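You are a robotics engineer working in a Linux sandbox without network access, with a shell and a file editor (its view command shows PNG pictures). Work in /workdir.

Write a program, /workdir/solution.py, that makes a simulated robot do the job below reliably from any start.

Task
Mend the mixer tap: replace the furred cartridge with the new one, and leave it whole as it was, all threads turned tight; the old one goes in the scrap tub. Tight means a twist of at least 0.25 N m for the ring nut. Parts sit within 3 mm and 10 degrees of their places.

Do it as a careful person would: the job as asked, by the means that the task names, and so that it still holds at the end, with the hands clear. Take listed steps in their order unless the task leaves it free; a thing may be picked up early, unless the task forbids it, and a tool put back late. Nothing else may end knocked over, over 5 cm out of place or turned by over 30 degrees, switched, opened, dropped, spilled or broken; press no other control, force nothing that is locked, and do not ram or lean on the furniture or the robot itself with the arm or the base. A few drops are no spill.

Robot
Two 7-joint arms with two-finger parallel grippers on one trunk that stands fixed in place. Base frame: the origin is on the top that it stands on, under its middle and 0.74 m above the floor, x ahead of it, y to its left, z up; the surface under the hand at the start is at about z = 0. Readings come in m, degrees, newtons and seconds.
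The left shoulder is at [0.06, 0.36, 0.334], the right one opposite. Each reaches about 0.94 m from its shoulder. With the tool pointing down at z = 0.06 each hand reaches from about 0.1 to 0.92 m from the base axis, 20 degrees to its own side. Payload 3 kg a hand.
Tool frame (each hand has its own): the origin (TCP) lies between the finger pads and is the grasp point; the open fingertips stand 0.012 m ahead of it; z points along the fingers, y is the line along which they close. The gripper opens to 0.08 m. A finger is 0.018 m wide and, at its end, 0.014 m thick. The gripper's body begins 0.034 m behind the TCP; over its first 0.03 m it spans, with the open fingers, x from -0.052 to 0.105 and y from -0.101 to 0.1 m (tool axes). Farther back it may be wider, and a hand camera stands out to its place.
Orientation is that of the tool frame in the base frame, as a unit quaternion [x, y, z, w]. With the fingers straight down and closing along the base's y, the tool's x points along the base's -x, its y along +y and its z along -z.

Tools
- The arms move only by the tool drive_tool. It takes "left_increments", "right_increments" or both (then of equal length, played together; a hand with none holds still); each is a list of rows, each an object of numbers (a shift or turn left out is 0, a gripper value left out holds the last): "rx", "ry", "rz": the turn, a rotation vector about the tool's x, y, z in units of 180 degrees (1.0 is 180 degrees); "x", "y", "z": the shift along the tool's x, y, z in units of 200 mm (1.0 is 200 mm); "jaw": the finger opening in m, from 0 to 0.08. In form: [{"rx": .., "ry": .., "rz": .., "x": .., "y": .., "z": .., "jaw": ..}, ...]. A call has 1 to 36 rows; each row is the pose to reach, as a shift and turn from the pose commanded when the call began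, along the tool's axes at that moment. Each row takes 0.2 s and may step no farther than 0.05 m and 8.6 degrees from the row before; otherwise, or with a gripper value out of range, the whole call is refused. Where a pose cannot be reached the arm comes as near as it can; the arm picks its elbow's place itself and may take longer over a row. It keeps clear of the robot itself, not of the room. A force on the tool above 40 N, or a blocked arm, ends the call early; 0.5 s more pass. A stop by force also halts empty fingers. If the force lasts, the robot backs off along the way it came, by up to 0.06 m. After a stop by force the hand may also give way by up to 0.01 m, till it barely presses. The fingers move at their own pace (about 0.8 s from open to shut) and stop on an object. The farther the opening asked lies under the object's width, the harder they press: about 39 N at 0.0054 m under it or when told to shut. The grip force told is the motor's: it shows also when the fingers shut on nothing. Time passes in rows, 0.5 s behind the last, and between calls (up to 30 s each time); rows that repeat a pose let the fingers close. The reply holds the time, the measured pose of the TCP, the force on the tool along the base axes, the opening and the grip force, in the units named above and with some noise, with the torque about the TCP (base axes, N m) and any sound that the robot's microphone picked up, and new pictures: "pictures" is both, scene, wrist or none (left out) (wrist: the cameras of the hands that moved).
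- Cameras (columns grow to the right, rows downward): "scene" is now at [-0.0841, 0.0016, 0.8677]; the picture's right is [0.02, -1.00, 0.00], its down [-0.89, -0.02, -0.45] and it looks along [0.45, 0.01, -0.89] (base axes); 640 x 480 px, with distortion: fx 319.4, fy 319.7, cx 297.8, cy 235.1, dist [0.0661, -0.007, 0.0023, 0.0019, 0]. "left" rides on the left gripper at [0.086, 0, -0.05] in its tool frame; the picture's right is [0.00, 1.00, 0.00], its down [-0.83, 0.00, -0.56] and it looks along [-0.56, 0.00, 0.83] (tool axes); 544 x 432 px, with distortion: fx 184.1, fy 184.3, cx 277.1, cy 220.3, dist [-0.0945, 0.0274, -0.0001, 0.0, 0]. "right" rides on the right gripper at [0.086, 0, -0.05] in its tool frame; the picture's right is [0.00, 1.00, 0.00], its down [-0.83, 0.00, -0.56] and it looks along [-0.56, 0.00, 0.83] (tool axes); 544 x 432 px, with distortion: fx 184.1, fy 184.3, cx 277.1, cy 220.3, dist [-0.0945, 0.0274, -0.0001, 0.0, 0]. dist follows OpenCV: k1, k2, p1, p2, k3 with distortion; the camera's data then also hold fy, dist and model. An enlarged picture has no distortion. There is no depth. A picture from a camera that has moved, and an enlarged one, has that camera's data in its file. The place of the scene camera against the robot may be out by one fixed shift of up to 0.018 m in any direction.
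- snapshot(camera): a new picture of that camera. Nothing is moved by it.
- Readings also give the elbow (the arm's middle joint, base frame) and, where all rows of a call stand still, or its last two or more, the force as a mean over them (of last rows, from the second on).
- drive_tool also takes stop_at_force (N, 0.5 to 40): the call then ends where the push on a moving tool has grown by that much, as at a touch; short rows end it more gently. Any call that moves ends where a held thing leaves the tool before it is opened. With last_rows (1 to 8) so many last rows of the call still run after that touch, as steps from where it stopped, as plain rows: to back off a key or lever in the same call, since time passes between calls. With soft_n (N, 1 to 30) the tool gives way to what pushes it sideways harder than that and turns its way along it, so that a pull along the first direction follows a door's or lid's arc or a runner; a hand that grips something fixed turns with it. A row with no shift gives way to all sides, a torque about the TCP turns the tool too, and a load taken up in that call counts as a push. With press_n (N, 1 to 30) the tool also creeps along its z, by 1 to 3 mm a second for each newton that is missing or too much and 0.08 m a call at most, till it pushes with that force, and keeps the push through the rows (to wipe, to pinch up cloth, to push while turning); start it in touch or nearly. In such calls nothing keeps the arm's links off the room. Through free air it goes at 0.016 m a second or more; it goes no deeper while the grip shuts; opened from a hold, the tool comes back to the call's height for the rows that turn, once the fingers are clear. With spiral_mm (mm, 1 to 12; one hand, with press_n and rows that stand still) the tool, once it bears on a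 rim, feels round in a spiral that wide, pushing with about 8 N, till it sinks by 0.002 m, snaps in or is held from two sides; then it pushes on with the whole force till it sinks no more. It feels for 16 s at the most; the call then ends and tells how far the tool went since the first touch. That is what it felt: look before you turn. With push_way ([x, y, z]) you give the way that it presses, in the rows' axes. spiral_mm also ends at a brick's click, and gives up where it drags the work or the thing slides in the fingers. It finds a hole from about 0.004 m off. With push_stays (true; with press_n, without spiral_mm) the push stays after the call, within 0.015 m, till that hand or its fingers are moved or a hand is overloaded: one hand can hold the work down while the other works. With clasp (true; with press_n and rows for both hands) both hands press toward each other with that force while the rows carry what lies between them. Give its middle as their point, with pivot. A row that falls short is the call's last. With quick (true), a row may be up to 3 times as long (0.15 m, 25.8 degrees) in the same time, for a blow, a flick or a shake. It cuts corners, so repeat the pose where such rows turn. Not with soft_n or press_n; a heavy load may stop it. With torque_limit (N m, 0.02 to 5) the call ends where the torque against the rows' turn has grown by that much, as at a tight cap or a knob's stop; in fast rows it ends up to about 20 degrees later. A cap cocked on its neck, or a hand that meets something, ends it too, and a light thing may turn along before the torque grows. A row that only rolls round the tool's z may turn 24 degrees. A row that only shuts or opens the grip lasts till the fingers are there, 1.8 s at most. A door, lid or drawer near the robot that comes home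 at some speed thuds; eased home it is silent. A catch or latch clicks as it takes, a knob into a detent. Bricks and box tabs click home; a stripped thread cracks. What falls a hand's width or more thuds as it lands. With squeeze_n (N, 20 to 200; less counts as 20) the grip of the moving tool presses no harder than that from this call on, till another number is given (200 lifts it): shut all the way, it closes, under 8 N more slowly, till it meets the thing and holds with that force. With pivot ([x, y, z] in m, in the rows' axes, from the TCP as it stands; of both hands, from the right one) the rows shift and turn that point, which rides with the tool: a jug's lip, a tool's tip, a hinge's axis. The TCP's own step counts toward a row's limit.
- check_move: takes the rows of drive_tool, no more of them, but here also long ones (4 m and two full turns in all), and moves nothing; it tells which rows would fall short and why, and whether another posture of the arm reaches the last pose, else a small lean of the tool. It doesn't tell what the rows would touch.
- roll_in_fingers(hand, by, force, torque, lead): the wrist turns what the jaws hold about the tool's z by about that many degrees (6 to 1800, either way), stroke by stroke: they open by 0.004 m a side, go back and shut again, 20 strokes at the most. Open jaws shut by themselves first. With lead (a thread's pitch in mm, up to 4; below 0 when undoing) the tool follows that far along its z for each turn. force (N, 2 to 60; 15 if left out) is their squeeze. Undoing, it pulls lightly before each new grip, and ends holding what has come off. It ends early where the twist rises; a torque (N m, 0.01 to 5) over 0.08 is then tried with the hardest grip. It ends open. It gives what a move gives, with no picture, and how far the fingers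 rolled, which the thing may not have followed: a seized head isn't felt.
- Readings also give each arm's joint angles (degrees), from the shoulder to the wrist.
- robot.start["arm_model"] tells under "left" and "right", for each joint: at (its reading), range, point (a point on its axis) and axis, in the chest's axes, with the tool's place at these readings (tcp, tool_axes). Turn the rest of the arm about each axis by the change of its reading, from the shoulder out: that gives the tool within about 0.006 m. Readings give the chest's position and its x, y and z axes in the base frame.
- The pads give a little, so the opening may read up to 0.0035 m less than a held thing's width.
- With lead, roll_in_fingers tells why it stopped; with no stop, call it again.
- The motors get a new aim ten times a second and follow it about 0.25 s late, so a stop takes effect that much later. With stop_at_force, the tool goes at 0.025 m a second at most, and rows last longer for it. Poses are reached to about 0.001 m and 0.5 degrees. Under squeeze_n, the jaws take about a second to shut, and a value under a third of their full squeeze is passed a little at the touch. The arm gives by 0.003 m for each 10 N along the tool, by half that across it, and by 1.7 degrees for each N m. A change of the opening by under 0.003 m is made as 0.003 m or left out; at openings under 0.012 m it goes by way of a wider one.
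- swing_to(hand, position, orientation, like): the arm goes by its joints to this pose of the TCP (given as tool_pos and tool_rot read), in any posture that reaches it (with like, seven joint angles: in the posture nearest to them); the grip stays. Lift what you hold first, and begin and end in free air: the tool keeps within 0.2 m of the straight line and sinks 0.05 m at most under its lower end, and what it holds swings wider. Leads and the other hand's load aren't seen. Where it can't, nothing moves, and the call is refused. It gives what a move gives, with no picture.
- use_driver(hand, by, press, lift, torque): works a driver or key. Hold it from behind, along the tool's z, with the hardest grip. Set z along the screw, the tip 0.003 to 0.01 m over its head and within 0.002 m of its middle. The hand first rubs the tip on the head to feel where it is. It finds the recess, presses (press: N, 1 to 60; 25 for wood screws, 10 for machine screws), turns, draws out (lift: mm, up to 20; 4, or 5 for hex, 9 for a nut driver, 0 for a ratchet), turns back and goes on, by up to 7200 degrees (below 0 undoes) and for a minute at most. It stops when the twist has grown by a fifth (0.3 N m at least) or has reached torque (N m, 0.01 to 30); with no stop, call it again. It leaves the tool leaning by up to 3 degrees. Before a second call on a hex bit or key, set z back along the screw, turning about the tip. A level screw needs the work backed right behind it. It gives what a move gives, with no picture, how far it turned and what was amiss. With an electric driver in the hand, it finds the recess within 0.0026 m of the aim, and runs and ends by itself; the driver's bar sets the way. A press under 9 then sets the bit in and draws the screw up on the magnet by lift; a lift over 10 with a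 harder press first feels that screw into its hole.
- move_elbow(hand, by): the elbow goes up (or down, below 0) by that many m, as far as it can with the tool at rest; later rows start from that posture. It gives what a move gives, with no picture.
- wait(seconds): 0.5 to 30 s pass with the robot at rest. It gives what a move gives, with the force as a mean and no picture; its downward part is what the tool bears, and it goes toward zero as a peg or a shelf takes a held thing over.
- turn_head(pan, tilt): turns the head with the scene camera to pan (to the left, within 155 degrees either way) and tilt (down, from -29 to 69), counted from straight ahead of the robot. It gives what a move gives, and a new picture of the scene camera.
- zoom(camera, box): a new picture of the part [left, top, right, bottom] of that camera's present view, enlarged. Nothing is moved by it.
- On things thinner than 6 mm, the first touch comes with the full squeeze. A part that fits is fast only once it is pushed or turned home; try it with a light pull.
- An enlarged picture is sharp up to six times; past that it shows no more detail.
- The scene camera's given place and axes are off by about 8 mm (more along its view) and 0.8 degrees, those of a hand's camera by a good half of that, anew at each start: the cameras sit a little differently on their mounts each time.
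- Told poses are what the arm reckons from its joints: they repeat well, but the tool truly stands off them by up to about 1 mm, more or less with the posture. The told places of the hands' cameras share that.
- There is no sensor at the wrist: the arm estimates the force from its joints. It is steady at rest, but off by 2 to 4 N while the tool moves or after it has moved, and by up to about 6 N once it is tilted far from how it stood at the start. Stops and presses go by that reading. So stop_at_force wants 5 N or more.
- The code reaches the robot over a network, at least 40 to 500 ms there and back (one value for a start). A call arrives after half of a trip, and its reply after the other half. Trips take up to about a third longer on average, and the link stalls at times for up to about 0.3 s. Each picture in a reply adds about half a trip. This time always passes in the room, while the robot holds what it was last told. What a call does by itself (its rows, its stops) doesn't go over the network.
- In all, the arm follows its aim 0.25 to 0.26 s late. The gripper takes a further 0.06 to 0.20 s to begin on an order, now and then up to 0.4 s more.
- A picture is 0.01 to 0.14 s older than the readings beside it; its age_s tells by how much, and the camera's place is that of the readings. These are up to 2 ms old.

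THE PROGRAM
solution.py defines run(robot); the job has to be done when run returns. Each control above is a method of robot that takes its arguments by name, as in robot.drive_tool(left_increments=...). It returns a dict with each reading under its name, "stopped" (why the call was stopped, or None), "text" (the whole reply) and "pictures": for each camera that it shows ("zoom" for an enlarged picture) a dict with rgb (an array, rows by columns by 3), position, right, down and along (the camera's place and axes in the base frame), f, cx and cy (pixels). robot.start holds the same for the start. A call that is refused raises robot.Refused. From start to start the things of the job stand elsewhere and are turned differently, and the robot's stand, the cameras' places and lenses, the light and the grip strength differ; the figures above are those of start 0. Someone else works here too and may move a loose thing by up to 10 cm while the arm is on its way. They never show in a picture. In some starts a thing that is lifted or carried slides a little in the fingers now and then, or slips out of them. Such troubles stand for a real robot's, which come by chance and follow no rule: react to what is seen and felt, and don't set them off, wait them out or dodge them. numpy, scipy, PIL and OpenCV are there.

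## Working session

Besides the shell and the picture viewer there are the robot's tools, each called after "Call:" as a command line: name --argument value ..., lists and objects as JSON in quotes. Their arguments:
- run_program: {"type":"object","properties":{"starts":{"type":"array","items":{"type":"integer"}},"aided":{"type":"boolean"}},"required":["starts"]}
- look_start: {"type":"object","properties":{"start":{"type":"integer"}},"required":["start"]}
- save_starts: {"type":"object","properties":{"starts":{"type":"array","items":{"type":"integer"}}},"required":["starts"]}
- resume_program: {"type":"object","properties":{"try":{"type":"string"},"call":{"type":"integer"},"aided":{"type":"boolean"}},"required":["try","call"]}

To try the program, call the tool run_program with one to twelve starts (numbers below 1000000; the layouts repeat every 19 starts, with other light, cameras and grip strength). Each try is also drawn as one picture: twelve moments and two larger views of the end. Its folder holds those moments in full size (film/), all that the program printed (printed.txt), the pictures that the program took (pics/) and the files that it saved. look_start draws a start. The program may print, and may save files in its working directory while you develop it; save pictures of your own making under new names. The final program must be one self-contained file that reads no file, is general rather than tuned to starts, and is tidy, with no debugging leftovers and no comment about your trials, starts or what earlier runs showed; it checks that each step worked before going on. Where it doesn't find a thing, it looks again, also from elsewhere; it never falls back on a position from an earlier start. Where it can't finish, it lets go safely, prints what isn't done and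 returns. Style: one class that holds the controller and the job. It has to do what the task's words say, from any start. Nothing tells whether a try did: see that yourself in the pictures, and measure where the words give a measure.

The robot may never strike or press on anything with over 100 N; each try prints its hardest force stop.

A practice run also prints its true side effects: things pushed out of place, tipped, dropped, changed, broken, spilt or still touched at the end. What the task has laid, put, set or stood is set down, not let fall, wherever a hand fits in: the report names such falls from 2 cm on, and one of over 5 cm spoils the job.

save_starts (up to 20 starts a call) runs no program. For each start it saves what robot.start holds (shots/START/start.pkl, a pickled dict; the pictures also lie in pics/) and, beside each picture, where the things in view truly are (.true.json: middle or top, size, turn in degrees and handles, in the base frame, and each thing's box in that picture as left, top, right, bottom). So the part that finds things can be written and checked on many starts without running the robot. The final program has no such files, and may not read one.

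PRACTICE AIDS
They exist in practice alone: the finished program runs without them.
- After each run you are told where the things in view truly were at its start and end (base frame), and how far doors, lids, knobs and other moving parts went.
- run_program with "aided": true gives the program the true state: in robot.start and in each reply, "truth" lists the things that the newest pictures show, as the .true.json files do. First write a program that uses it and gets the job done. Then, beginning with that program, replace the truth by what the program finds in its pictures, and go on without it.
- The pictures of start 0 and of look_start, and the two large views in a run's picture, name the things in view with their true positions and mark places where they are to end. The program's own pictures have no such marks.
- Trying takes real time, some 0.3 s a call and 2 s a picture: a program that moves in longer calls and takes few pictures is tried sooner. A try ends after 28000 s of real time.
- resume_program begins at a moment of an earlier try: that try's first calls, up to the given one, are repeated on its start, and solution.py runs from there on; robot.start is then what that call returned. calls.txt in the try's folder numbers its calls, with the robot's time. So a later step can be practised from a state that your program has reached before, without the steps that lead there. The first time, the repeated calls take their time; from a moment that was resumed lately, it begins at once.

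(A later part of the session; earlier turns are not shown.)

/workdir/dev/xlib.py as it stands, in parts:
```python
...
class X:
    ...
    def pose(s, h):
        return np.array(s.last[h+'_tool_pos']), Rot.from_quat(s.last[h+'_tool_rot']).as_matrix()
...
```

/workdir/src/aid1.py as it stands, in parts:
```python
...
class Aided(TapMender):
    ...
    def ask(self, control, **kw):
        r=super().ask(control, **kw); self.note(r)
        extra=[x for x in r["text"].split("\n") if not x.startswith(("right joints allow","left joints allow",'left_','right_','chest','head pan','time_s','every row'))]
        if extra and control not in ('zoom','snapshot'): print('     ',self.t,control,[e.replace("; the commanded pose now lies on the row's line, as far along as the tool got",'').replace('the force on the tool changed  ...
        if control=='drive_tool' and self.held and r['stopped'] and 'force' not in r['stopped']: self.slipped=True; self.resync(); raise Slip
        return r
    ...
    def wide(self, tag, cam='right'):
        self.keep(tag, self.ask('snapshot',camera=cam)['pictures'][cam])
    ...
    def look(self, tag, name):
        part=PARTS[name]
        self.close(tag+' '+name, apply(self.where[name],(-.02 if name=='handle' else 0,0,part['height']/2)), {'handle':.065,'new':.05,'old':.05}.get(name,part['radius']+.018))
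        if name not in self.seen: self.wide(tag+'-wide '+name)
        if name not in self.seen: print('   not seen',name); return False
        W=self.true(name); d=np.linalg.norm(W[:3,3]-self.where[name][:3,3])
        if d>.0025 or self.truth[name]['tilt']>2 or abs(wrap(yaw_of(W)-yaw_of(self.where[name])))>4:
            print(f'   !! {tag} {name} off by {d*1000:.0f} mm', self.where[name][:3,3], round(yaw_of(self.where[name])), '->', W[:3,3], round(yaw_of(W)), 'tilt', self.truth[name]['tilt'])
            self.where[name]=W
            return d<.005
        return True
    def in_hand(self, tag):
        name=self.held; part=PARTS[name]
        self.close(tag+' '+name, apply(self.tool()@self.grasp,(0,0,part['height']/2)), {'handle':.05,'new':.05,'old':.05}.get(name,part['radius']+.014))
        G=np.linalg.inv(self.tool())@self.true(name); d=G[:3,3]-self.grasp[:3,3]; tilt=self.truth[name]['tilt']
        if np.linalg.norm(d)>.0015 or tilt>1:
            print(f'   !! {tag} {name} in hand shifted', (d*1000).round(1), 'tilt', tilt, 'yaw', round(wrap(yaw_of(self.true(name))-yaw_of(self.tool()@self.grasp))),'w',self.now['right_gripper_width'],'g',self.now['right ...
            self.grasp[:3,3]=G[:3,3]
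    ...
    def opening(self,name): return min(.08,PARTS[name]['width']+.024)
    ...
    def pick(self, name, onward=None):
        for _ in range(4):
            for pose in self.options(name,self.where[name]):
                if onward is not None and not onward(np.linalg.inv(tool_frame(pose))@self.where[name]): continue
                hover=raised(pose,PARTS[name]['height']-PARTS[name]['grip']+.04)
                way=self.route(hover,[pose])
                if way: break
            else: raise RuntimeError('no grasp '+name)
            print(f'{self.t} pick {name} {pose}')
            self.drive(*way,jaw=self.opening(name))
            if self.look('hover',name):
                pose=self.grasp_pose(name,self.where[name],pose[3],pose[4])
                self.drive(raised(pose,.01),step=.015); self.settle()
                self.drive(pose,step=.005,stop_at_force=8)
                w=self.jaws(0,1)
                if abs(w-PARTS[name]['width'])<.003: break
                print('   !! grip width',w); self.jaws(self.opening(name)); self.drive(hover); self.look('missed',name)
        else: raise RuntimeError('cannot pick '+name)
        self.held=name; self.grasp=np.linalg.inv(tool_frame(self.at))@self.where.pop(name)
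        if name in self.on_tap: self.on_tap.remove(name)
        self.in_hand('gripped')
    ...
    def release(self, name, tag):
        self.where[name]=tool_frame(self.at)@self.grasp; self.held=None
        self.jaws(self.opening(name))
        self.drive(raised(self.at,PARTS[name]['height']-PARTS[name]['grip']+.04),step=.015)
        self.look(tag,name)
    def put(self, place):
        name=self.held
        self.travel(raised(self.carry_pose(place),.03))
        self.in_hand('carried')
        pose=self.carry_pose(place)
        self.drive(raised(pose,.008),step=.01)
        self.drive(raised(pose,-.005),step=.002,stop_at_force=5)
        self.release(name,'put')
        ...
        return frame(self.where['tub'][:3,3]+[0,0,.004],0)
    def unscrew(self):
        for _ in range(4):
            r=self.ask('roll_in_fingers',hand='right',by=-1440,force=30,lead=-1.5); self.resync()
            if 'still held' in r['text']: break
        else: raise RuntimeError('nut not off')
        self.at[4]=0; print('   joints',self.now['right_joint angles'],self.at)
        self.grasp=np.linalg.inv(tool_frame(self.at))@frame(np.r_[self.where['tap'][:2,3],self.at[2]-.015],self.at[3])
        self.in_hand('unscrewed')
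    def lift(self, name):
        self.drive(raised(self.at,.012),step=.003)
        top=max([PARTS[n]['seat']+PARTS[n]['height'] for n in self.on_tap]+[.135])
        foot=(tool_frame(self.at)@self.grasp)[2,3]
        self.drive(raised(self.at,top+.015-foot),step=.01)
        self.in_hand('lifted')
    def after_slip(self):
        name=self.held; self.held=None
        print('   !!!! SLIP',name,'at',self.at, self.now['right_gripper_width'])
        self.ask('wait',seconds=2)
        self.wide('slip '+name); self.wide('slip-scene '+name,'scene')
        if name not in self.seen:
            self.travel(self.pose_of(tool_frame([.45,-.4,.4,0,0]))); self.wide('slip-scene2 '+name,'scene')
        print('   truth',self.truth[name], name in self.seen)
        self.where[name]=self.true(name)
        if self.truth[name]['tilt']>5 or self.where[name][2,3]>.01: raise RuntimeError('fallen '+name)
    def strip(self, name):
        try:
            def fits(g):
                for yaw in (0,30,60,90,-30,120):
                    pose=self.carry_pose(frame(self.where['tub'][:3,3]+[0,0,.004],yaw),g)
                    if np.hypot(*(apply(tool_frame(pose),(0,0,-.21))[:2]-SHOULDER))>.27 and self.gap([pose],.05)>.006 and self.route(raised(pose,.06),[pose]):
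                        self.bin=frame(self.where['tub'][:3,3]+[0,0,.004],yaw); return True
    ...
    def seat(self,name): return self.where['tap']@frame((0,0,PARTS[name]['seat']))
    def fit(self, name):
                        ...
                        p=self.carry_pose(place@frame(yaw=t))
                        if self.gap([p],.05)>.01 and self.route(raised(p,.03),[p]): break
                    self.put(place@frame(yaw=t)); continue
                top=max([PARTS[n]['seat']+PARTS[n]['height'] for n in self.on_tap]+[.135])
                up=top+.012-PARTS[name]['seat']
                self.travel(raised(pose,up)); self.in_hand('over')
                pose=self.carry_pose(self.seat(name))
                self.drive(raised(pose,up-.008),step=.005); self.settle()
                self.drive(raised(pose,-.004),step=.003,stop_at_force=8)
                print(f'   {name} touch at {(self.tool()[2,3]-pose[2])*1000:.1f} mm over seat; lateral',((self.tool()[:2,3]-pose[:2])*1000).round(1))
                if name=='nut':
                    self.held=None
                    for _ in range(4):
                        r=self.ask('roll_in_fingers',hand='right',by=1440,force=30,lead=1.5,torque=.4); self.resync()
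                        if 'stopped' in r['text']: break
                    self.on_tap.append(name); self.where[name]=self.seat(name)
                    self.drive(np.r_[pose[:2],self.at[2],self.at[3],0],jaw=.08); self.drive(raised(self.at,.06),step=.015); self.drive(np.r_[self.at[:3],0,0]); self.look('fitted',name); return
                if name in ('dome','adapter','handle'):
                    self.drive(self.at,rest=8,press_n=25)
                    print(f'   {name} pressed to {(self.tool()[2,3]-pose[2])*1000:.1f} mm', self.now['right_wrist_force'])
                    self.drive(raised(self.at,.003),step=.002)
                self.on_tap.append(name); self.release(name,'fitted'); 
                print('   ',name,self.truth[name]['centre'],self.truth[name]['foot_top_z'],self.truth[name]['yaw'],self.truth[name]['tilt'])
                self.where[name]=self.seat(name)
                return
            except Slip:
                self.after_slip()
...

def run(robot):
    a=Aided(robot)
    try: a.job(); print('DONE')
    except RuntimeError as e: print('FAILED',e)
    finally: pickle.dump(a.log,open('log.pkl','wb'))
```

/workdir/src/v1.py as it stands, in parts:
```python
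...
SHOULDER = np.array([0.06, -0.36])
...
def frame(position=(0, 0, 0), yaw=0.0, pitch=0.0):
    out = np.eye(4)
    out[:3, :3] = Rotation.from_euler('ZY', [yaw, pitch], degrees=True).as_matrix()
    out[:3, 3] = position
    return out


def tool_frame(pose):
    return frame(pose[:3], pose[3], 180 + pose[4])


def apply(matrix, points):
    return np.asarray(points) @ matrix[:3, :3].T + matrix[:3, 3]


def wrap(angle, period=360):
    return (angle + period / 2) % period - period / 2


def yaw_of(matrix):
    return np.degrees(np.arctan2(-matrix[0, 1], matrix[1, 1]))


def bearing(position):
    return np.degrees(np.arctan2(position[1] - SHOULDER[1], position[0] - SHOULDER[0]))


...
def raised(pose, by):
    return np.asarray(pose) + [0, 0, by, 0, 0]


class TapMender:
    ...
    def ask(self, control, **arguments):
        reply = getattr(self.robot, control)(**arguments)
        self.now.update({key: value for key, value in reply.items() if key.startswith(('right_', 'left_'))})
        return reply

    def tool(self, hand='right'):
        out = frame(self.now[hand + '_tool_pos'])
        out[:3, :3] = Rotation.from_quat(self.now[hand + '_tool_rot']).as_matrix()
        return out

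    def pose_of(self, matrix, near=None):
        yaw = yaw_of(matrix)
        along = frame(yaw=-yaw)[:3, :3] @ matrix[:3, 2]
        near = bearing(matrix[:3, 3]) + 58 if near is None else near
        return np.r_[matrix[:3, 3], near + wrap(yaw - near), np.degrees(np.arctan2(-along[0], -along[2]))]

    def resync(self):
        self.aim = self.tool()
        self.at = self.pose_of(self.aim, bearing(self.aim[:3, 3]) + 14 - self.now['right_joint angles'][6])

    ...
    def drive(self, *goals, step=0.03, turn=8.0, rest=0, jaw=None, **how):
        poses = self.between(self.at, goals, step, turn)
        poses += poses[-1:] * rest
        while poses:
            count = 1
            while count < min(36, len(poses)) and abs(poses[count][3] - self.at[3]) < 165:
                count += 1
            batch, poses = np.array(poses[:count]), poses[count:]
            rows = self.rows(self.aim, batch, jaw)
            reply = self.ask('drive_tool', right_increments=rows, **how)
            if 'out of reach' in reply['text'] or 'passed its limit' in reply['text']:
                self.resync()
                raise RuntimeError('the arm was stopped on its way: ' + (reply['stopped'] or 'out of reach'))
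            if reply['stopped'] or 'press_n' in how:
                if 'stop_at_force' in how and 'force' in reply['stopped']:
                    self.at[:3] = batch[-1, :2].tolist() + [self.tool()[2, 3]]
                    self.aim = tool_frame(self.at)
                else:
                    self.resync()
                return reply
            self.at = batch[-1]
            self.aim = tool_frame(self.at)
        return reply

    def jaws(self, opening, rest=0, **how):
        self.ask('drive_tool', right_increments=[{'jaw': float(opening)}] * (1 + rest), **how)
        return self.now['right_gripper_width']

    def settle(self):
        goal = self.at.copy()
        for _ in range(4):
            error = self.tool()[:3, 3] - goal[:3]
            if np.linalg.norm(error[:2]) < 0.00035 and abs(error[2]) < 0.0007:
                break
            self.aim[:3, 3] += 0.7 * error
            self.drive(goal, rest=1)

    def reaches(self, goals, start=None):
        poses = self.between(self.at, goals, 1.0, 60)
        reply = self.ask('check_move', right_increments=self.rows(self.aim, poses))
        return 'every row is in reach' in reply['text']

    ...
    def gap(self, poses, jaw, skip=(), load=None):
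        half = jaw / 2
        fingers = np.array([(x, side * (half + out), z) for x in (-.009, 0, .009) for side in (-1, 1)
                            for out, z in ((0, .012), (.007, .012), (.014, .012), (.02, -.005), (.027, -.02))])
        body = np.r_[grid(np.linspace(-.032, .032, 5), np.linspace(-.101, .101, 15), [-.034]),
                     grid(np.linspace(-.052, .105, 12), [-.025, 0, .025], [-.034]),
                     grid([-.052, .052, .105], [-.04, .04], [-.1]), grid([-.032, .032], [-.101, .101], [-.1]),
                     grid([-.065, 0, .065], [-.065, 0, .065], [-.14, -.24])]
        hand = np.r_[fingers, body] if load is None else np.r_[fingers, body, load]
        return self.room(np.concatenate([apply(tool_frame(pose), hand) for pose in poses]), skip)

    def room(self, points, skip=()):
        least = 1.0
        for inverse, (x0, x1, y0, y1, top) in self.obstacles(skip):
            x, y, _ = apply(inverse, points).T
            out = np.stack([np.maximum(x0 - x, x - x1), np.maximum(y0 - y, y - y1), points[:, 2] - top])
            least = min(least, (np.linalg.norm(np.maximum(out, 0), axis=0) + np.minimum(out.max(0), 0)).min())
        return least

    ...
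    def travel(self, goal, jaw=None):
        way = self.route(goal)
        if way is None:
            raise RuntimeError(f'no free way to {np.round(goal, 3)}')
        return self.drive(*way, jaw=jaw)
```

View /workdir/runs/022_start1/film.png

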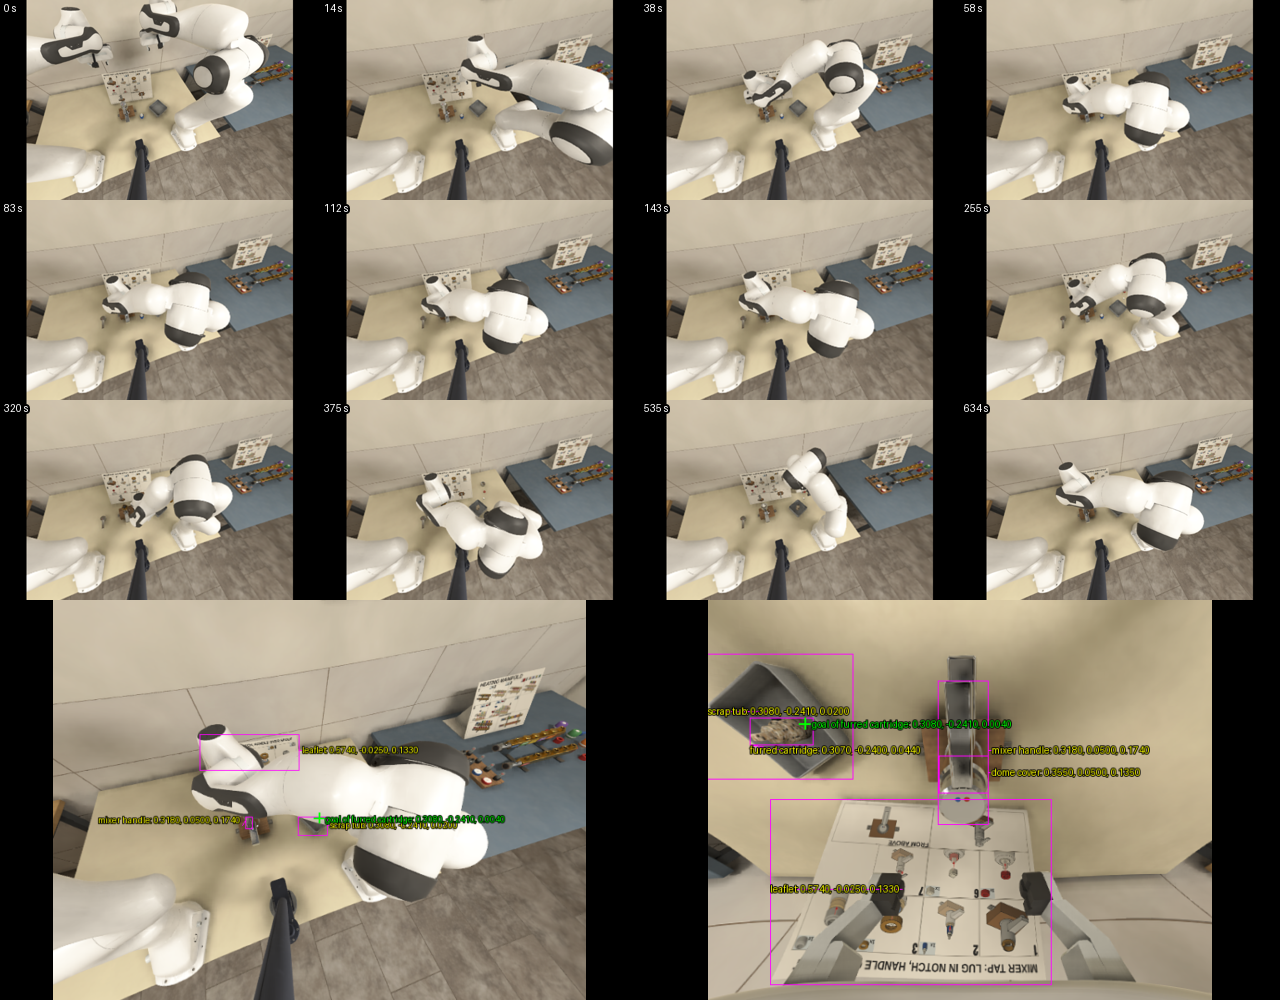

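```bash
cd /workdir; grep -n roll runs/022_start2/calls.txt; grep -B4 -m1 roll runs/022_start2/calls.txt; python3 - <<'E'
s=open('/workdir/src/aid1.py').read()
s=s[:s.index('def run(robot):')]
open('/workdir/src/aidlib.py','w').write(s)
E
cat > src/x1.py <<'E'
def run(robot):
    a=Aided(robot)
    def st(tag):
        n=a.now; e=np.array(n['right_elbow']); p=a.tool()[:3,3]; u=p[:2]-SHOULDER; u/=np.linalg.norm(u)
        print(tag, a.t, 'p',p,'yaw',round(a.pose_of(a.tool(),a.at[3])[3],1),'side %.3f z %.3f'%(u[0]*(e[1]-SHOULDER[1])-u[1]*(e[0]-SHOULDER[0]),e[2]),n['right_joint angles'],'F',n['right_wrist_force'],'Mz',n['right_moment'][2],'w',n['right_gripper_width'])
    T=np.array([.255,.2]); z=.142
    def P(yaw,z): return np.r_[T,z,yaw,0]
    st('start'); a.jaws(.062)
    a.ask('move_elbow',hand='right',by=.3); a.resync(); st('elbow up')
    a.drive(P(0,z),rest=5); st('rest')
    a.drive(P(50,z),turn=8); st('50')
    a.ask('move_elbow',hand='right',by=.3); a.resync(); st('elbow up')
    for i in range(11):
        a.drive(P(50,z),turn=8); a.settle()
        a.jaws(0); st(' shut')
        a.drive(P(170,z+.0005),turn=8); z+=.0005; st(' turned')
        a.wide('n'); print('   ',a.truth['nut']['centre'],a.truth['nut']['yaw'],a.truth['nut']['tilt'])
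        if i>=7:
            r=a.drive(P(170,z+.008),step=.002,stop_at_force=8); st(' pulled')
            if not r['stopped']: break
            a.drive(P(170,z),step=.003)
        a.jaws(.062)
    a.drive(P(170,z+.015),step=.003); a.drive(P(50,z+.015)); a.settle(); st('over')
    a.drive(P(50,z-.008),step=.001,stop_at_force=6); st('touch'); z=a.at[2]
    for i in range(12):
        z-=.0005
        r=a.drive(P(-70+120,z)+[0,0,0,0,0]) if 0 else None
        if i: a.drive(P(170,z)); a.settle(); a.jaws(0)
        r=a.drive(P(50 if i else -10,z-.001),turn=6,torque_limit=.3); st(' turned')
        a.wide('n'); print('   ',a.truth['nut']['centre'],a.truth['nut']['yaw'],a.truth['nut']['tilt'])
        if r['stopped']: break
        a.jaws(.062)
    a.jaws(.07); st('end')
E
cat src/v1.py src/see1.py src/aidlib.py src/x1.py > solution.py
```

```text
125:125 204.2 s roll_in_fingers
126:126 237.2 s roll_in_fingers
203:203 371.5 s roll_in_fingers
121 138.4 s drive_tool
122 139.4 s drive_tool
123 141.2 s drive_tool
124 141.3 s zoom
125 204.2 s roll_in_fingers
```

Call:
resume_program --try "022_start2" --call 124 --aided true

```text
start 2: the program ran to its end; ended at 421 s after 160 calls; force stops 0; side effects: none; picture: runs/023_start2/film.png
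truly, at the start (base frame, m): new cartridge middle [0.14, -0.027, 0.04], turned 134.0 degrees; dome cover middle [0.255, 0.2, 0.135], turned -90.0 degrees; mixer handle middle [0.218, 0.2, 0.174], turned -90.0 degrees; scrap tub top [0.18, -0.174, 0.004], turned -57.0 degrees; leaflet middle [0.476, 0.27, 0.133], turned -80.0 degrees
truly, at the end (base frame, m): new cartridge middle [0.14, -0.027, 0.04], turned 134.0 degrees; hot stop ring middle [0.36, -0.1, 0.005], turned -90.0 degrees; stem adapter middle [0.281, -0.08, 0.008], turned -90.0 degrees; ring nut middle [0.255, 0.2, 0.134], turned -97.0 degrees; dome cover middle [0.46, -0.08, 0.017], turned -90.0 degrees; mixer handle middle [0.323, 0.0, 0.018], turned -90.0 degrees; furred cartridge middle [0.253, 0.2, 0.134], turned -90.0 degrees; scrap tub top [0.18, -0.174, 0.004], turned -57.0 degrees; leaflet middle [0.476, 0.27, 0.133], turned -80.0 degrees; scrap tub middle [0.18, -0.174, 0.02], turned -57.0 degrees
6 side -0.031 z 0.599 [54.2, 21.5, 17.0, 117.6, -9.1, 42.2, 26.4] F [-0.5, -0.6, -0.4] Mz -0.2 w 0.0481
      284.7 drive_tool ['stopped in row 17 (right hand): force'] z 0.1469 F [-0.8, 0.5, 1.8] w 0.0481
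touch 284.7 p [0.2548 0.2003 0.1469] yaw 50.4 side -0.033 z 0.594 [54.5, 23.1, 16.6, 117.7, -9.9, 40.5, 27.1] F [-0.8, 0.5, 1.8] Mz -0.06 w 0.0481
 turned 288.1 p [0.2549 0.2001 0.1466] yaw -9.9 side -0.014 z 0.595 [63.8, 22.4, 7.1, 117.9, -4.2, 40.1, 83.5] F [0.0, -1.1, 4.4] Mz -0.05 w 0.0481
    [0.255, 0.2, 0.138] -148.0 0
 turned 306.0 p [0.2542 0.1994 0.1452] yaw 50.1 side -0.037 z 0.593 [52.9, 23.5, 18.3, 117.8, -10.8, 40.6, 27.9] F [-3.5, -4.9, 2.5] Mz -0.22 w 0.0481
    [0.255, 0.2, 0.138] 92.0 0
 turned 321.1 p [0.2543 0.1996 0.1451] yaw 50.2 side -0.038 z 0.592 [52.2, 23.6, 19.0, 117.7, -11.5, 40.7, 28.4] F [-2.9, -1.4, 4.4] Mz 0.05 w 0.0475
    [0.255, 0.2, 0.137] -28.0 0
 turned 334.8 p [0.2554 0.2008 0.1441] yaw 50.1 side -0.039 z 0.592 [51.7, 23.9, 19.5, 117.6, -12.1, 40.4, 28.8] F [0.9, 1.6, 0.8] Mz 0.03 w 0.0481
    [0.255, 0.2, 0.137] -148.0 0
 turned 352.8 p [0.255  0.2003 0.1437] yaw 50.4 side -0.040 z 0.592 [51.1, 23.9, 20.1, 117.8, -12.3, 40.1, 28.7] F [-0.7, 3.7, 1.2] Mz -0.08 w 0.0481
    [0.255, 0.2, 0.136] 93.0 0
 turned 367.8 p [0.2547 0.1997 0.1432] yaw 50.1 side -0.041 z 0.591 [50.7, 24.1, 20.6, 117.7, -12.6, 40.5, 29.2] F [-1.1, 1.1, 2.1] Mz -0.09 w 0.0475
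    [0.255, 0.2, 0.136] -28.0 0
 turned 383.7 p [0.2549 0.2    0.1431] yaw 50.0 side -0.042 z 0.591 [50.5, 24.1, 20.8, 117.7, -12.9, 40.4, 29.5] F [-1.4, -0.5, 3.2] Mz -0.12 w 0.0481
    [0.255, 0.2, 0.135] -148.0 0
 turned 399.2 p [0.2547 0.1999 0.1424] yaw 50.3 side -0.043 z 0.591 [50.1, 24.2, 21.2, 117.8, -12.9, 40.2, 29.2] F [-0.5, 0.2, 0.9] Mz -0.15 w 0.0481
    [0.255, 0.2, 0.135] 92.0 0
 turned 410.2 p [0.2546 0.1998 0.1415] yaw 50.0 side -0.040 z 0.591 [51.3, 24.2, 20.0, 117.7, -12.4, 40.3, 29.2] F [-0.5, -1.8, 1.0] Mz -0.01 w 0.0475
    [0.255, 0.2, 0.134] -28.0 0
      419.7 drive_tool ['stopped in row 13 (right hand): the torque grew by the amount asked; the commanded pose is now the measured one'] z 0.1412 F [-0.4, -0.4, 1.4] w 0.0481
 turned 419.7 p [0.2548 0.1998 0.1412] yaw 103.2 side -0.063 z 0.586 [42.0, 26.1, 29.5, 117.4, -18.8, 41.3, -19.9] F [-0.4, -0.4, 1.4] Mz -0.37 w 0.0481
    [0.255, 0.2, 0.134] -97.0 0
end 420.8 p [0.2548 0.1998 0.1412] yaw 103.6 side -0.063 z 0.586 [41.9, 26.1, 29.6, 117.4, -18.9, 41.4, -20.4] F [-0.2, -0.1, 1.3] Mz -0.1 w 0.0699
```

```bash
cd /workdir; cut -c1-190 runs/023_start2/printed.txt | head -52
```

```text
start 141.3 p [0.2548 0.2001 0.1418] yaw -0.0 side -0.112 z 0.570 [25.7, 32.7, 47.1, 116.3, -33.9, 45.5, 93.1] F [-2.7, -1.7, 3.4] Mz 0.01 w 0.0483
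      143.4 move_elbow ['right hand out of reach, approached as far as the arm can: row 1'] z 0.1418 F [-2.2, 0.1, 0.9] w 0.0624
elbow up 143.4 p [0.2549 0.2    0.1418] yaw -0.0 side -0.071 z 0.584 [38.5, 27.0, 33.2, 117.2, -22.1, 41.9, 85.6] F [-2.2, 0.1, 0.9] Mz -0.08 w 0.0624
rest 145.2 p [0.2548 0.2    0.1418] yaw -0.0 side -0.071 z 0.584 [38.5, 27.0, 33.3, 117.2, -22.2, 41.9, 85.7] F [-2.2, 0.1, 1.0] Mz -0.08 w 0.0624
50 147.2 p [0.255  0.2001 0.1425] yaw 50.0 side -0.094 z 0.578 [30.6, 29.7, 41.4, 117.0, -28.4, 43.1, 39.6] F [-1.1, -0.4, 0.5] Mz -0.11 w 0.0624
      148.6 move_elbow ['right hand out of reach, approached as far as the arm can: row 1'] z 0.142 F [-0.5, 0.7, 0.5] w 0.0624
elbow up 148.6 p [0.2549 0.1999 0.142 ] yaw 49.9 side -0.028 z 0.593 [57.1, 23.3, 13.9, 118.1, -8.4, 39.4, 26.4] F [-0.5, 0.7, 0.5] Mz -0.07 w 0.0624
 shut 151.8 p [0.2546 0.2    0.142 ] yaw 49.9 side -0.028 z 0.592 [57.2, 23.4, 13.9, 117.8, -8.6, 39.9, 26.7] F [-0.5, -0.6, 1.2] Mz 0.08 w 0.0483
 turned 155.4 p [0.2548 0.2    0.1423] yaw 170.2 side -0.076 z 0.583 [36.5, 27.5, 35.3, 117.2, -23.3, 42.2, -83.9] F [-0.4, 0.0, -0.5] Mz -0.05 w 0.0483
    [0.255, 0.2, 0.135] 30.0 0
 shut 166.5 p [0.2555 0.2011 0.1428] yaw 50.4 side -0.027 z 0.592 [57.4, 23.4, 13.6, 117.7, -8.3, 39.8, 25.9] F [-0.2, 5.9, 1.0] Mz -0.11 w 0.0479
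 turned 170.0 p [0.2537 0.2004 0.1433] yaw 170.1 side -0.075 z 0.584 [36.9, 27.3, 35.0, 117.3, -23.0, 42.0, -83.8] F [-6.1, -3.5, 4.2] Mz -0.1 w 0.0479
    [0.255, 0.2, 0.135] 150.0 0
 shut 180.4 p [0.2554 0.2005 0.1423] yaw 50.1 side -0.030 z 0.592 [55.8, 23.5, 15.2, 117.7, -9.2, 39.9, 26.8] F [-1.9, -0.1, 0.7] Mz -0.18 w 0.0477
 turned 184.0 p [0.2543 0.2002 0.143 ] yaw 170.1 side -0.076 z 0.584 [37.0, 27.4, 34.8, 117.1, -22.7, 42.4, -84.2] F [-4.5, -1.7, 0.5] Mz -0.03 w 0.0477
    [0.255, 0.2, 0.136] -90.0 0
 shut 193.9 p [0.2548 0.2    0.1436] yaw 50.4 side -0.030 z 0.593 [55.9, 23.4, 15.2, 117.7, -9.1, 40.3, 26.5] F [-1.0, 0.2, 0.8] Mz -0.12 w 0.0483
 turned 197.5 p [0.2548 0.2    0.1441] yaw 170.0 side -0.075 z 0.584 [37.1, 27.2, 34.7, 117.1, -22.7, 42.4, -84.1] F [-1.1, -1.5, 1.0] Mz -0.04 w 0.0483
    [0.255, 0.2, 0.136] 30.0 0
 shut 204.5 p [0.2548 0.2001 0.1437] yaw 50.2 side -0.030 z 0.593 [56.0, 23.4, 15.1, 117.7, -9.1, 40.3, 26.7] F [-1.0, -0.1, 1.0] Mz -0.02 w 0.0479
 turned 208.1 p [0.2548 0.2001 0.1441] yaw 170.2 side -0.074 z 0.584 [37.0, 27.2, 34.8, 117.2, -22.8, 42.3, -84.3] F [-1.5, 0.1, 0.6] Mz -0.06 w 0.0479
    [0.255, 0.2, 0.137] 150.0 0
 shut 214.9 p [0.2549 0.2    0.1443] yaw 50.1 side -0.030 z 0.593 [55.9, 23.3, 15.2, 117.8, -9.1, 40.2, 26.9] F [-1.0, 0.0, 0.7] Mz -0.14 w 0.0475
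 turned 218.5 p [0.2549 0.2001 0.1448] yaw 170.1 side -0.073 z 0.585 [37.2, 27.0, 34.7, 117.3, -22.9, 42.2, -84.0] F [-1.6, 0.2, 1.4] Mz 0.0 w 0.0475
    [0.255, 0.2, 0.137] -89.0 0
 shut 225.7 p [0.2549 0.2001 0.1451] yaw 50.3 side -0.030 z 0.593 [55.8, 23.2, 15.3, 117.9, -8.9, 40.1, 26.5] F [-0.7, 0.9, 0.8] Mz -0.14 w 0.0483
 turned 229.3 p [0.2549 0.2002 0.1456] yaw 170.0 side -0.074 z 0.584 [37.1, 27.1, 34.8, 117.0, -22.8, 42.9, -83.9] F [-0.3, 0.0, 1.0] Mz 0.0 w 0.0483
    [0.255, 0.2, 0.138] 31.0 0
 shut 239.5 p [0.2546 0.1999 0.1453] yaw 50.1 side -0.030 z 0.593 [55.7, 23.1, 15.4, 117.8, -9.1, 40.3, 26.8] F [-0.8, -0.5, 0.8] Mz -0.09 w 0.0481
 turned 243.2 p [0.2549 0.2    0.1458] yaw 170.4 side -0.073 z 0.585 [37.4, 26.8, 34.5, 117.2, -22.5, 42.5, -84.4] F [-0.7, 3.4, 0.8] Mz -0.16 w 0.0481
    [0.255, 0.2, 0.138] 151.0 0
      244.5 drive_tool ['stopped in row 3 (right hand): force'] z 0.1458 F [-0.6, 0.5, 0.9] w 0.0481
 pulled 244.5 p [0.2549 0.2    0.1458] yaw 170.5 side -0.073 z 0.585 [37.3, 26.9, 34.6, 117.2, -22.6, 42.5, -84.6] F [-0.6, 0.5, 0.9] Mz -0.08 w 0.0481
 shut 255.3 p [0.2551 0.2004 0.1459] yaw 50.1 side -0.030 z 0.594 [55.9, 23.1, 15.2, 117.8, -8.9, 40.1, 26.6] F [-1.2, 0.2, 0.4] Mz -0.16 w 0.0475
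 turned 258.9 p [0.2543 0.2001 0.1464] yaw 170.4 side -0.074 z 0.585 [37.2, 26.9, 34.7, 117.2, -22.4, 42.6, -84.6] F [-3.2, -0.9, 2.6] Mz -0.18 w 0.0475
    [0.255, 0.2, 0.139] -88.0 0
      260.2 drive_tool ['stopped in row 3 (right hand): force'] z 0.1464 F [-1.0, 0.2, 1.8] w 0.0475
 pulled 260.2 p [0.2543 0.2001 0.1464] yaw 170.2 side -0.074 z 0.585 [37.2, 26.9, 34.7, 117.1, -22.4, 42.6, -84.5] F [-1.0, 0.2, 1.8] Mz -0.14 w 0.0475
 shut 271.0 p [0.255  0.2003 0.1465] yaw 50.2 side -0.030 z 0.594 [55.9, 23.1, 15.3, 117.7, -8.9, 40.6, 26.6] F [-0.9, -0.4, 1.0] Mz -0.15 w 0.0481
 turned 274.6 p [0.255  0.2003 0.1466] yaw 170.0 side -0.073 z 0.585 [37.3, 26.9, 34.6, 117.0, -22.6, 42.7, -84.0] F [-0.9, 0.3, 0.7] Mz -0.1 w 0.0481
    [0.255, 0.2, 0.139] 31.0 0
 pulled 276.1 p [0.255  0.1998 0.1547] yaw 170.1 side -0.072 z 0.589 [36.8, 26.0, 35.2, 117.0, -21.9, 43.6, -84.6] F [-0.9, 0.0, -1.3] Mz -0.3 w 0.0481
over 280.8 p [0.255  0.2001 0.1619] yaw 50.6 side -0.031 z 0.599 [54.2, 21.5, 17.0, 117.6, -9.1, 42.2, 26.4] F [-0.5, -0.6, -0.4] Mz -0.2 w 0.0481
      284.7 drive_tool ['stopped in row 17 (right hand): force'] z 0.1469 F [-0.8, 0.5, 1.8] w 0.0481
touch 284.7 p [0.2548 0.2003 0.1469] yaw 50.4 side -0.033 z 0.594 [54.5, 23.1, 16.6, 117.7, -9.9, 40.5, 27.1] F [-0.8, 0.5, 1.8] Mz -0.06 w 0.0481
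 turned 288.1 p [0.2549 0.2001 0.1466] yaw -9.9 side -0.014 z 0.595 [63.8, 22.4, 7.1, 117.9, -4.2, 40.1, 83.5] F [0.0, -1.1, 4.4] Mz -0.05 w 0.0481
    [0.255, 0.2, 0.138] -148.0 0
 turned 306.0 p [0.2542 0.1994 0.1452] yaw 50.1 side -0.037 z 0.593 [52.9, 23.5, 18.3, 117.8, -10.8, 40.6, 27.9] F [-3.5, -4.9, 2.5] Mz -0.22 w 0.0481
    [0.255, 0.2, 0.138] 92.0 0
 turned 321.1 p [0.2543 0.1996 0.1451] yaw 50.2 side -0.038 z 0.592 [52.2, 23.6, 19.0, 117.7, -11.5, 40.7, 28.4] F [-2.9, -1.4, 4.4] Mz 0.05 w 0.0475
    [0.255, 0.2, 0.137] -28.0 0
 turned 334.8 p [0.2554 0.2008 0.1441] yaw 50.1 side -0.039 z 0.592 [51.7, 23.9, 19.5, 117.6, -12.1, 40.4, 28.8] F [0.9, 1.6, 0.8] Mz 0.03 w 0.0481
```

```bash
cd /workdir; python3 - <<'E'
s=open('src/v1.py').read()
s=s.replace("""            if 'out of reach' in reply['text'] or 'passed its limit' in reply['text']:
""","""            if 'out of reach' in reply['text'] or ('passed its limit' in reply['text'] and 'stop_at_force' not in how):
""")
s=s.replace("""if 'stop_at_force' in how and 'force' in reply['stopped']:""","""if "on the row's line" in reply['text']:""")
s=s.replace("""        return self.room(np.concatenate([apply(tool_frame(pose), hand) for pose in poses]), skip)
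""","""        wrist = np.array([(0.16 * np.cos(angle), 0.16 * np.sin(angle), z) for angle in np.radians(np.arange(110, 251, 20)) for z in (0, 0.08)])
        points = [apply(tool_frame(pose), hand) for pose in poses]
        points += [apply(frame(apply(tool_frame(pose), (0, 0, -0.15)), bearing(pose)), wrist) for pose in poses]
        return self.room(np.concatenate(points), skip)
""")
s=s.replace("""    def reaches(self, goals, start=None):""","""    def raise_elbow(self):
        elbow = self.now['right_elbow']
        side = apply(np.linalg.inv(frame([*SHOULDER, 0], bearing(self.at))), elbow)[1]
        if abs(side) > 0.07:
            goal = self.at
            self.ask('move_elbow', hand='right', by=0.2)
            self.resync()
            self.drive(goal)

    def follow(self, way, **how):
        self.drive(*way[:-1], **how)
        self.raise_elbow()
        self.drive(way[-1], **how)

    def reaches(self, goals, start=None):""")
s=s.replace("return self.drive(*way, jaw=jaw)","return self.follow(way, jaw=jaw)")
s=s.replace("for _ in range(4):\n            error","for _ in range(3):\n            error").replace("< 0.00035 and abs(error[2]) < 0.0007","< 0.0004 and abs(error[2]) < 0.001")
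open('src/v1.py','w').write(s)
s=open('src/aid1.py').read()
s=s.replace("self.drive(*way,jaw=self.opening(name))","self.follow(way,jaw=self.opening(name))")
s=s.replace("'chest','head pan','time_s','every row'))]","'chest','head pan','time_s','every row','hardest press','stops so far'))]")
s=s.replace("control not in ('zoom','snapshot')","control not in ('zoom','snapshot','move_elbow') and not (len(extra)==1 and 'as much as was asked' in extra[0])")
s=s.replace("and 'force' not in r['stopped']: self.slipped","and 'left the tool' in r['stopped']: self.slipped")
s=s.replace("self.drive(raised(pose,-.005),step=.002,stop_at_force=5)","self.drive(raised(pose,.003),step=.003); self.drive(raised(pose,-.005),step=.001,stop_at_force=5)")
s=s.replace("self.drive(raised(pose,-.004),step=.003,stop_at_force=8)","self.drive(raised(pose,-.004),step=.002,stop_at_force=8)")
a=s.index("    def unscrew("); b=s.index("    def lift(")
s=s[:a]+'''    def unscrew(self):
        T=self.where['tap'][:2,3]; low=bearing(T)-20; z=self.at[2]; turned=0
        P=lambda yaw,z: np.r_[T,z,yaw,0]
        for i in range(14):
            if i or abs(self.at[3]-low)>30:
                self.held=None; self.jaws(.062); self.drive(P(low,z),turn=8); self.raise_elbow(); self.jaws(0); self.held='nut'
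            z+=.0015*135/360; turned+=135
            self.drive(P(self.at[3]+135,z))
            if turned>900:
                if not self.drive(P(self.at[3],z+.006),step=.002,stop_at_force=8)['stopped']: break
                self.drive(P(self.at[3],z))
        else: raise RuntimeError('nut not off')
        print('   nut off after',turned)
        self.grasp=np.linalg.inv(tool_frame(self.at))@frame(np.r_[T,self.at[2]-.015],self.at[3])
        self.in_hand('unscrewed')
    def screw(self):
        T=self.where['tap'][:2,3]; high=bearing(T)+115; z=self.at[2]; turned=0; self.held=None
        P=lambda yaw,z: np.r_[T,z,yaw,0]
        for i in range(14):
            if i: self.jaws(.062); self.drive(P(high,z)); self.raise_elbow(); self.jaws(0)
            by=135 if i else 60
            z=max(z-.0015*by/360,.1415); y=self.at[3]
            r=self.drive(P(y-by,z-.001),turn=6,torque_limit=.3); turned+=y-self.at[3]
            if r['stopped']: break
        y=self.at[3]
        for _ in range(3):
            self.drive(P(self.at[3]-20,self.at[2]),turn=1,torque_limit=.3); self.ask('wait',seconds=.5); m=self.now['right_moment'][2]
            if m<-.6: break
        self.jaws(.07,1); print('   nut on after',round(turned),round(y-self.at[3]),'twist',m,self.now['right_moment'][2],'z',self.at[2])
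'''+s[b:]
a=s.index("                    self.held=None\n                    for _ in range(4):"); b=s.index("                    self.on_tap.append(name); self.where[name]=self.seat(name)")
s=s[:a]+"                    self.screw()\n"+s[b:]
s=s.replace("self.drive(np.r_[self.at[:3],0,0]); self.look('fitted',name); return","self.drive(np.r_[self.at[:3],0,0]); self.look('fitted',name); print('   nut',self.truth['nut']); return")
s=s.replace("rest=8,press_n=25","rest=8,press_n=28").replace("self.drive(raised(self.at,.003),step=.002)\n                self.on_tap.append(name); self.release(name,'fitted'); ","self.grasp=np.linalg.inv(tool_frame(self.at))@self.seat(name)\n                self.on_tap.append(name); self.release(name,'fitted'); ")
s=s.replace("np.linalg.norm(d)>.0015 or tilt>1","np.linalg.norm(d)>.002 or tilt>1")
s=s.replace("if d>.0025 or self.truth[name]['tilt']>2 or abs(wrap(yaw_of(W)-yaw_of(self.where[name])))>4:","if d>.0025 or self.truth[name]['tilt']>2 or (name!='nut' and abs(wrap(yaw_of(W)-yaw_of(self.where[name])))>4):")
s=s.replace("            print(f'{self.t} pick {name} {pose}')\n","            print(f'{self.t} pick {name} {pose.round(3)}')\n")
s=s.replace("""            print('    ',name""","""            print('    ',name""")
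s=s.replace("finally: pickle.dump(a.log,open('log.pkl','wb'))","finally: pickle.dump(a.log,open('log.pkl','wb')); print('.'*1500)")
open('src/aid1.py','w').write(s)
E
cat src/v1.py src/see1.py src/aid1.py > solution.py; python3 -c "import solution"
```

```text
(no output)
```

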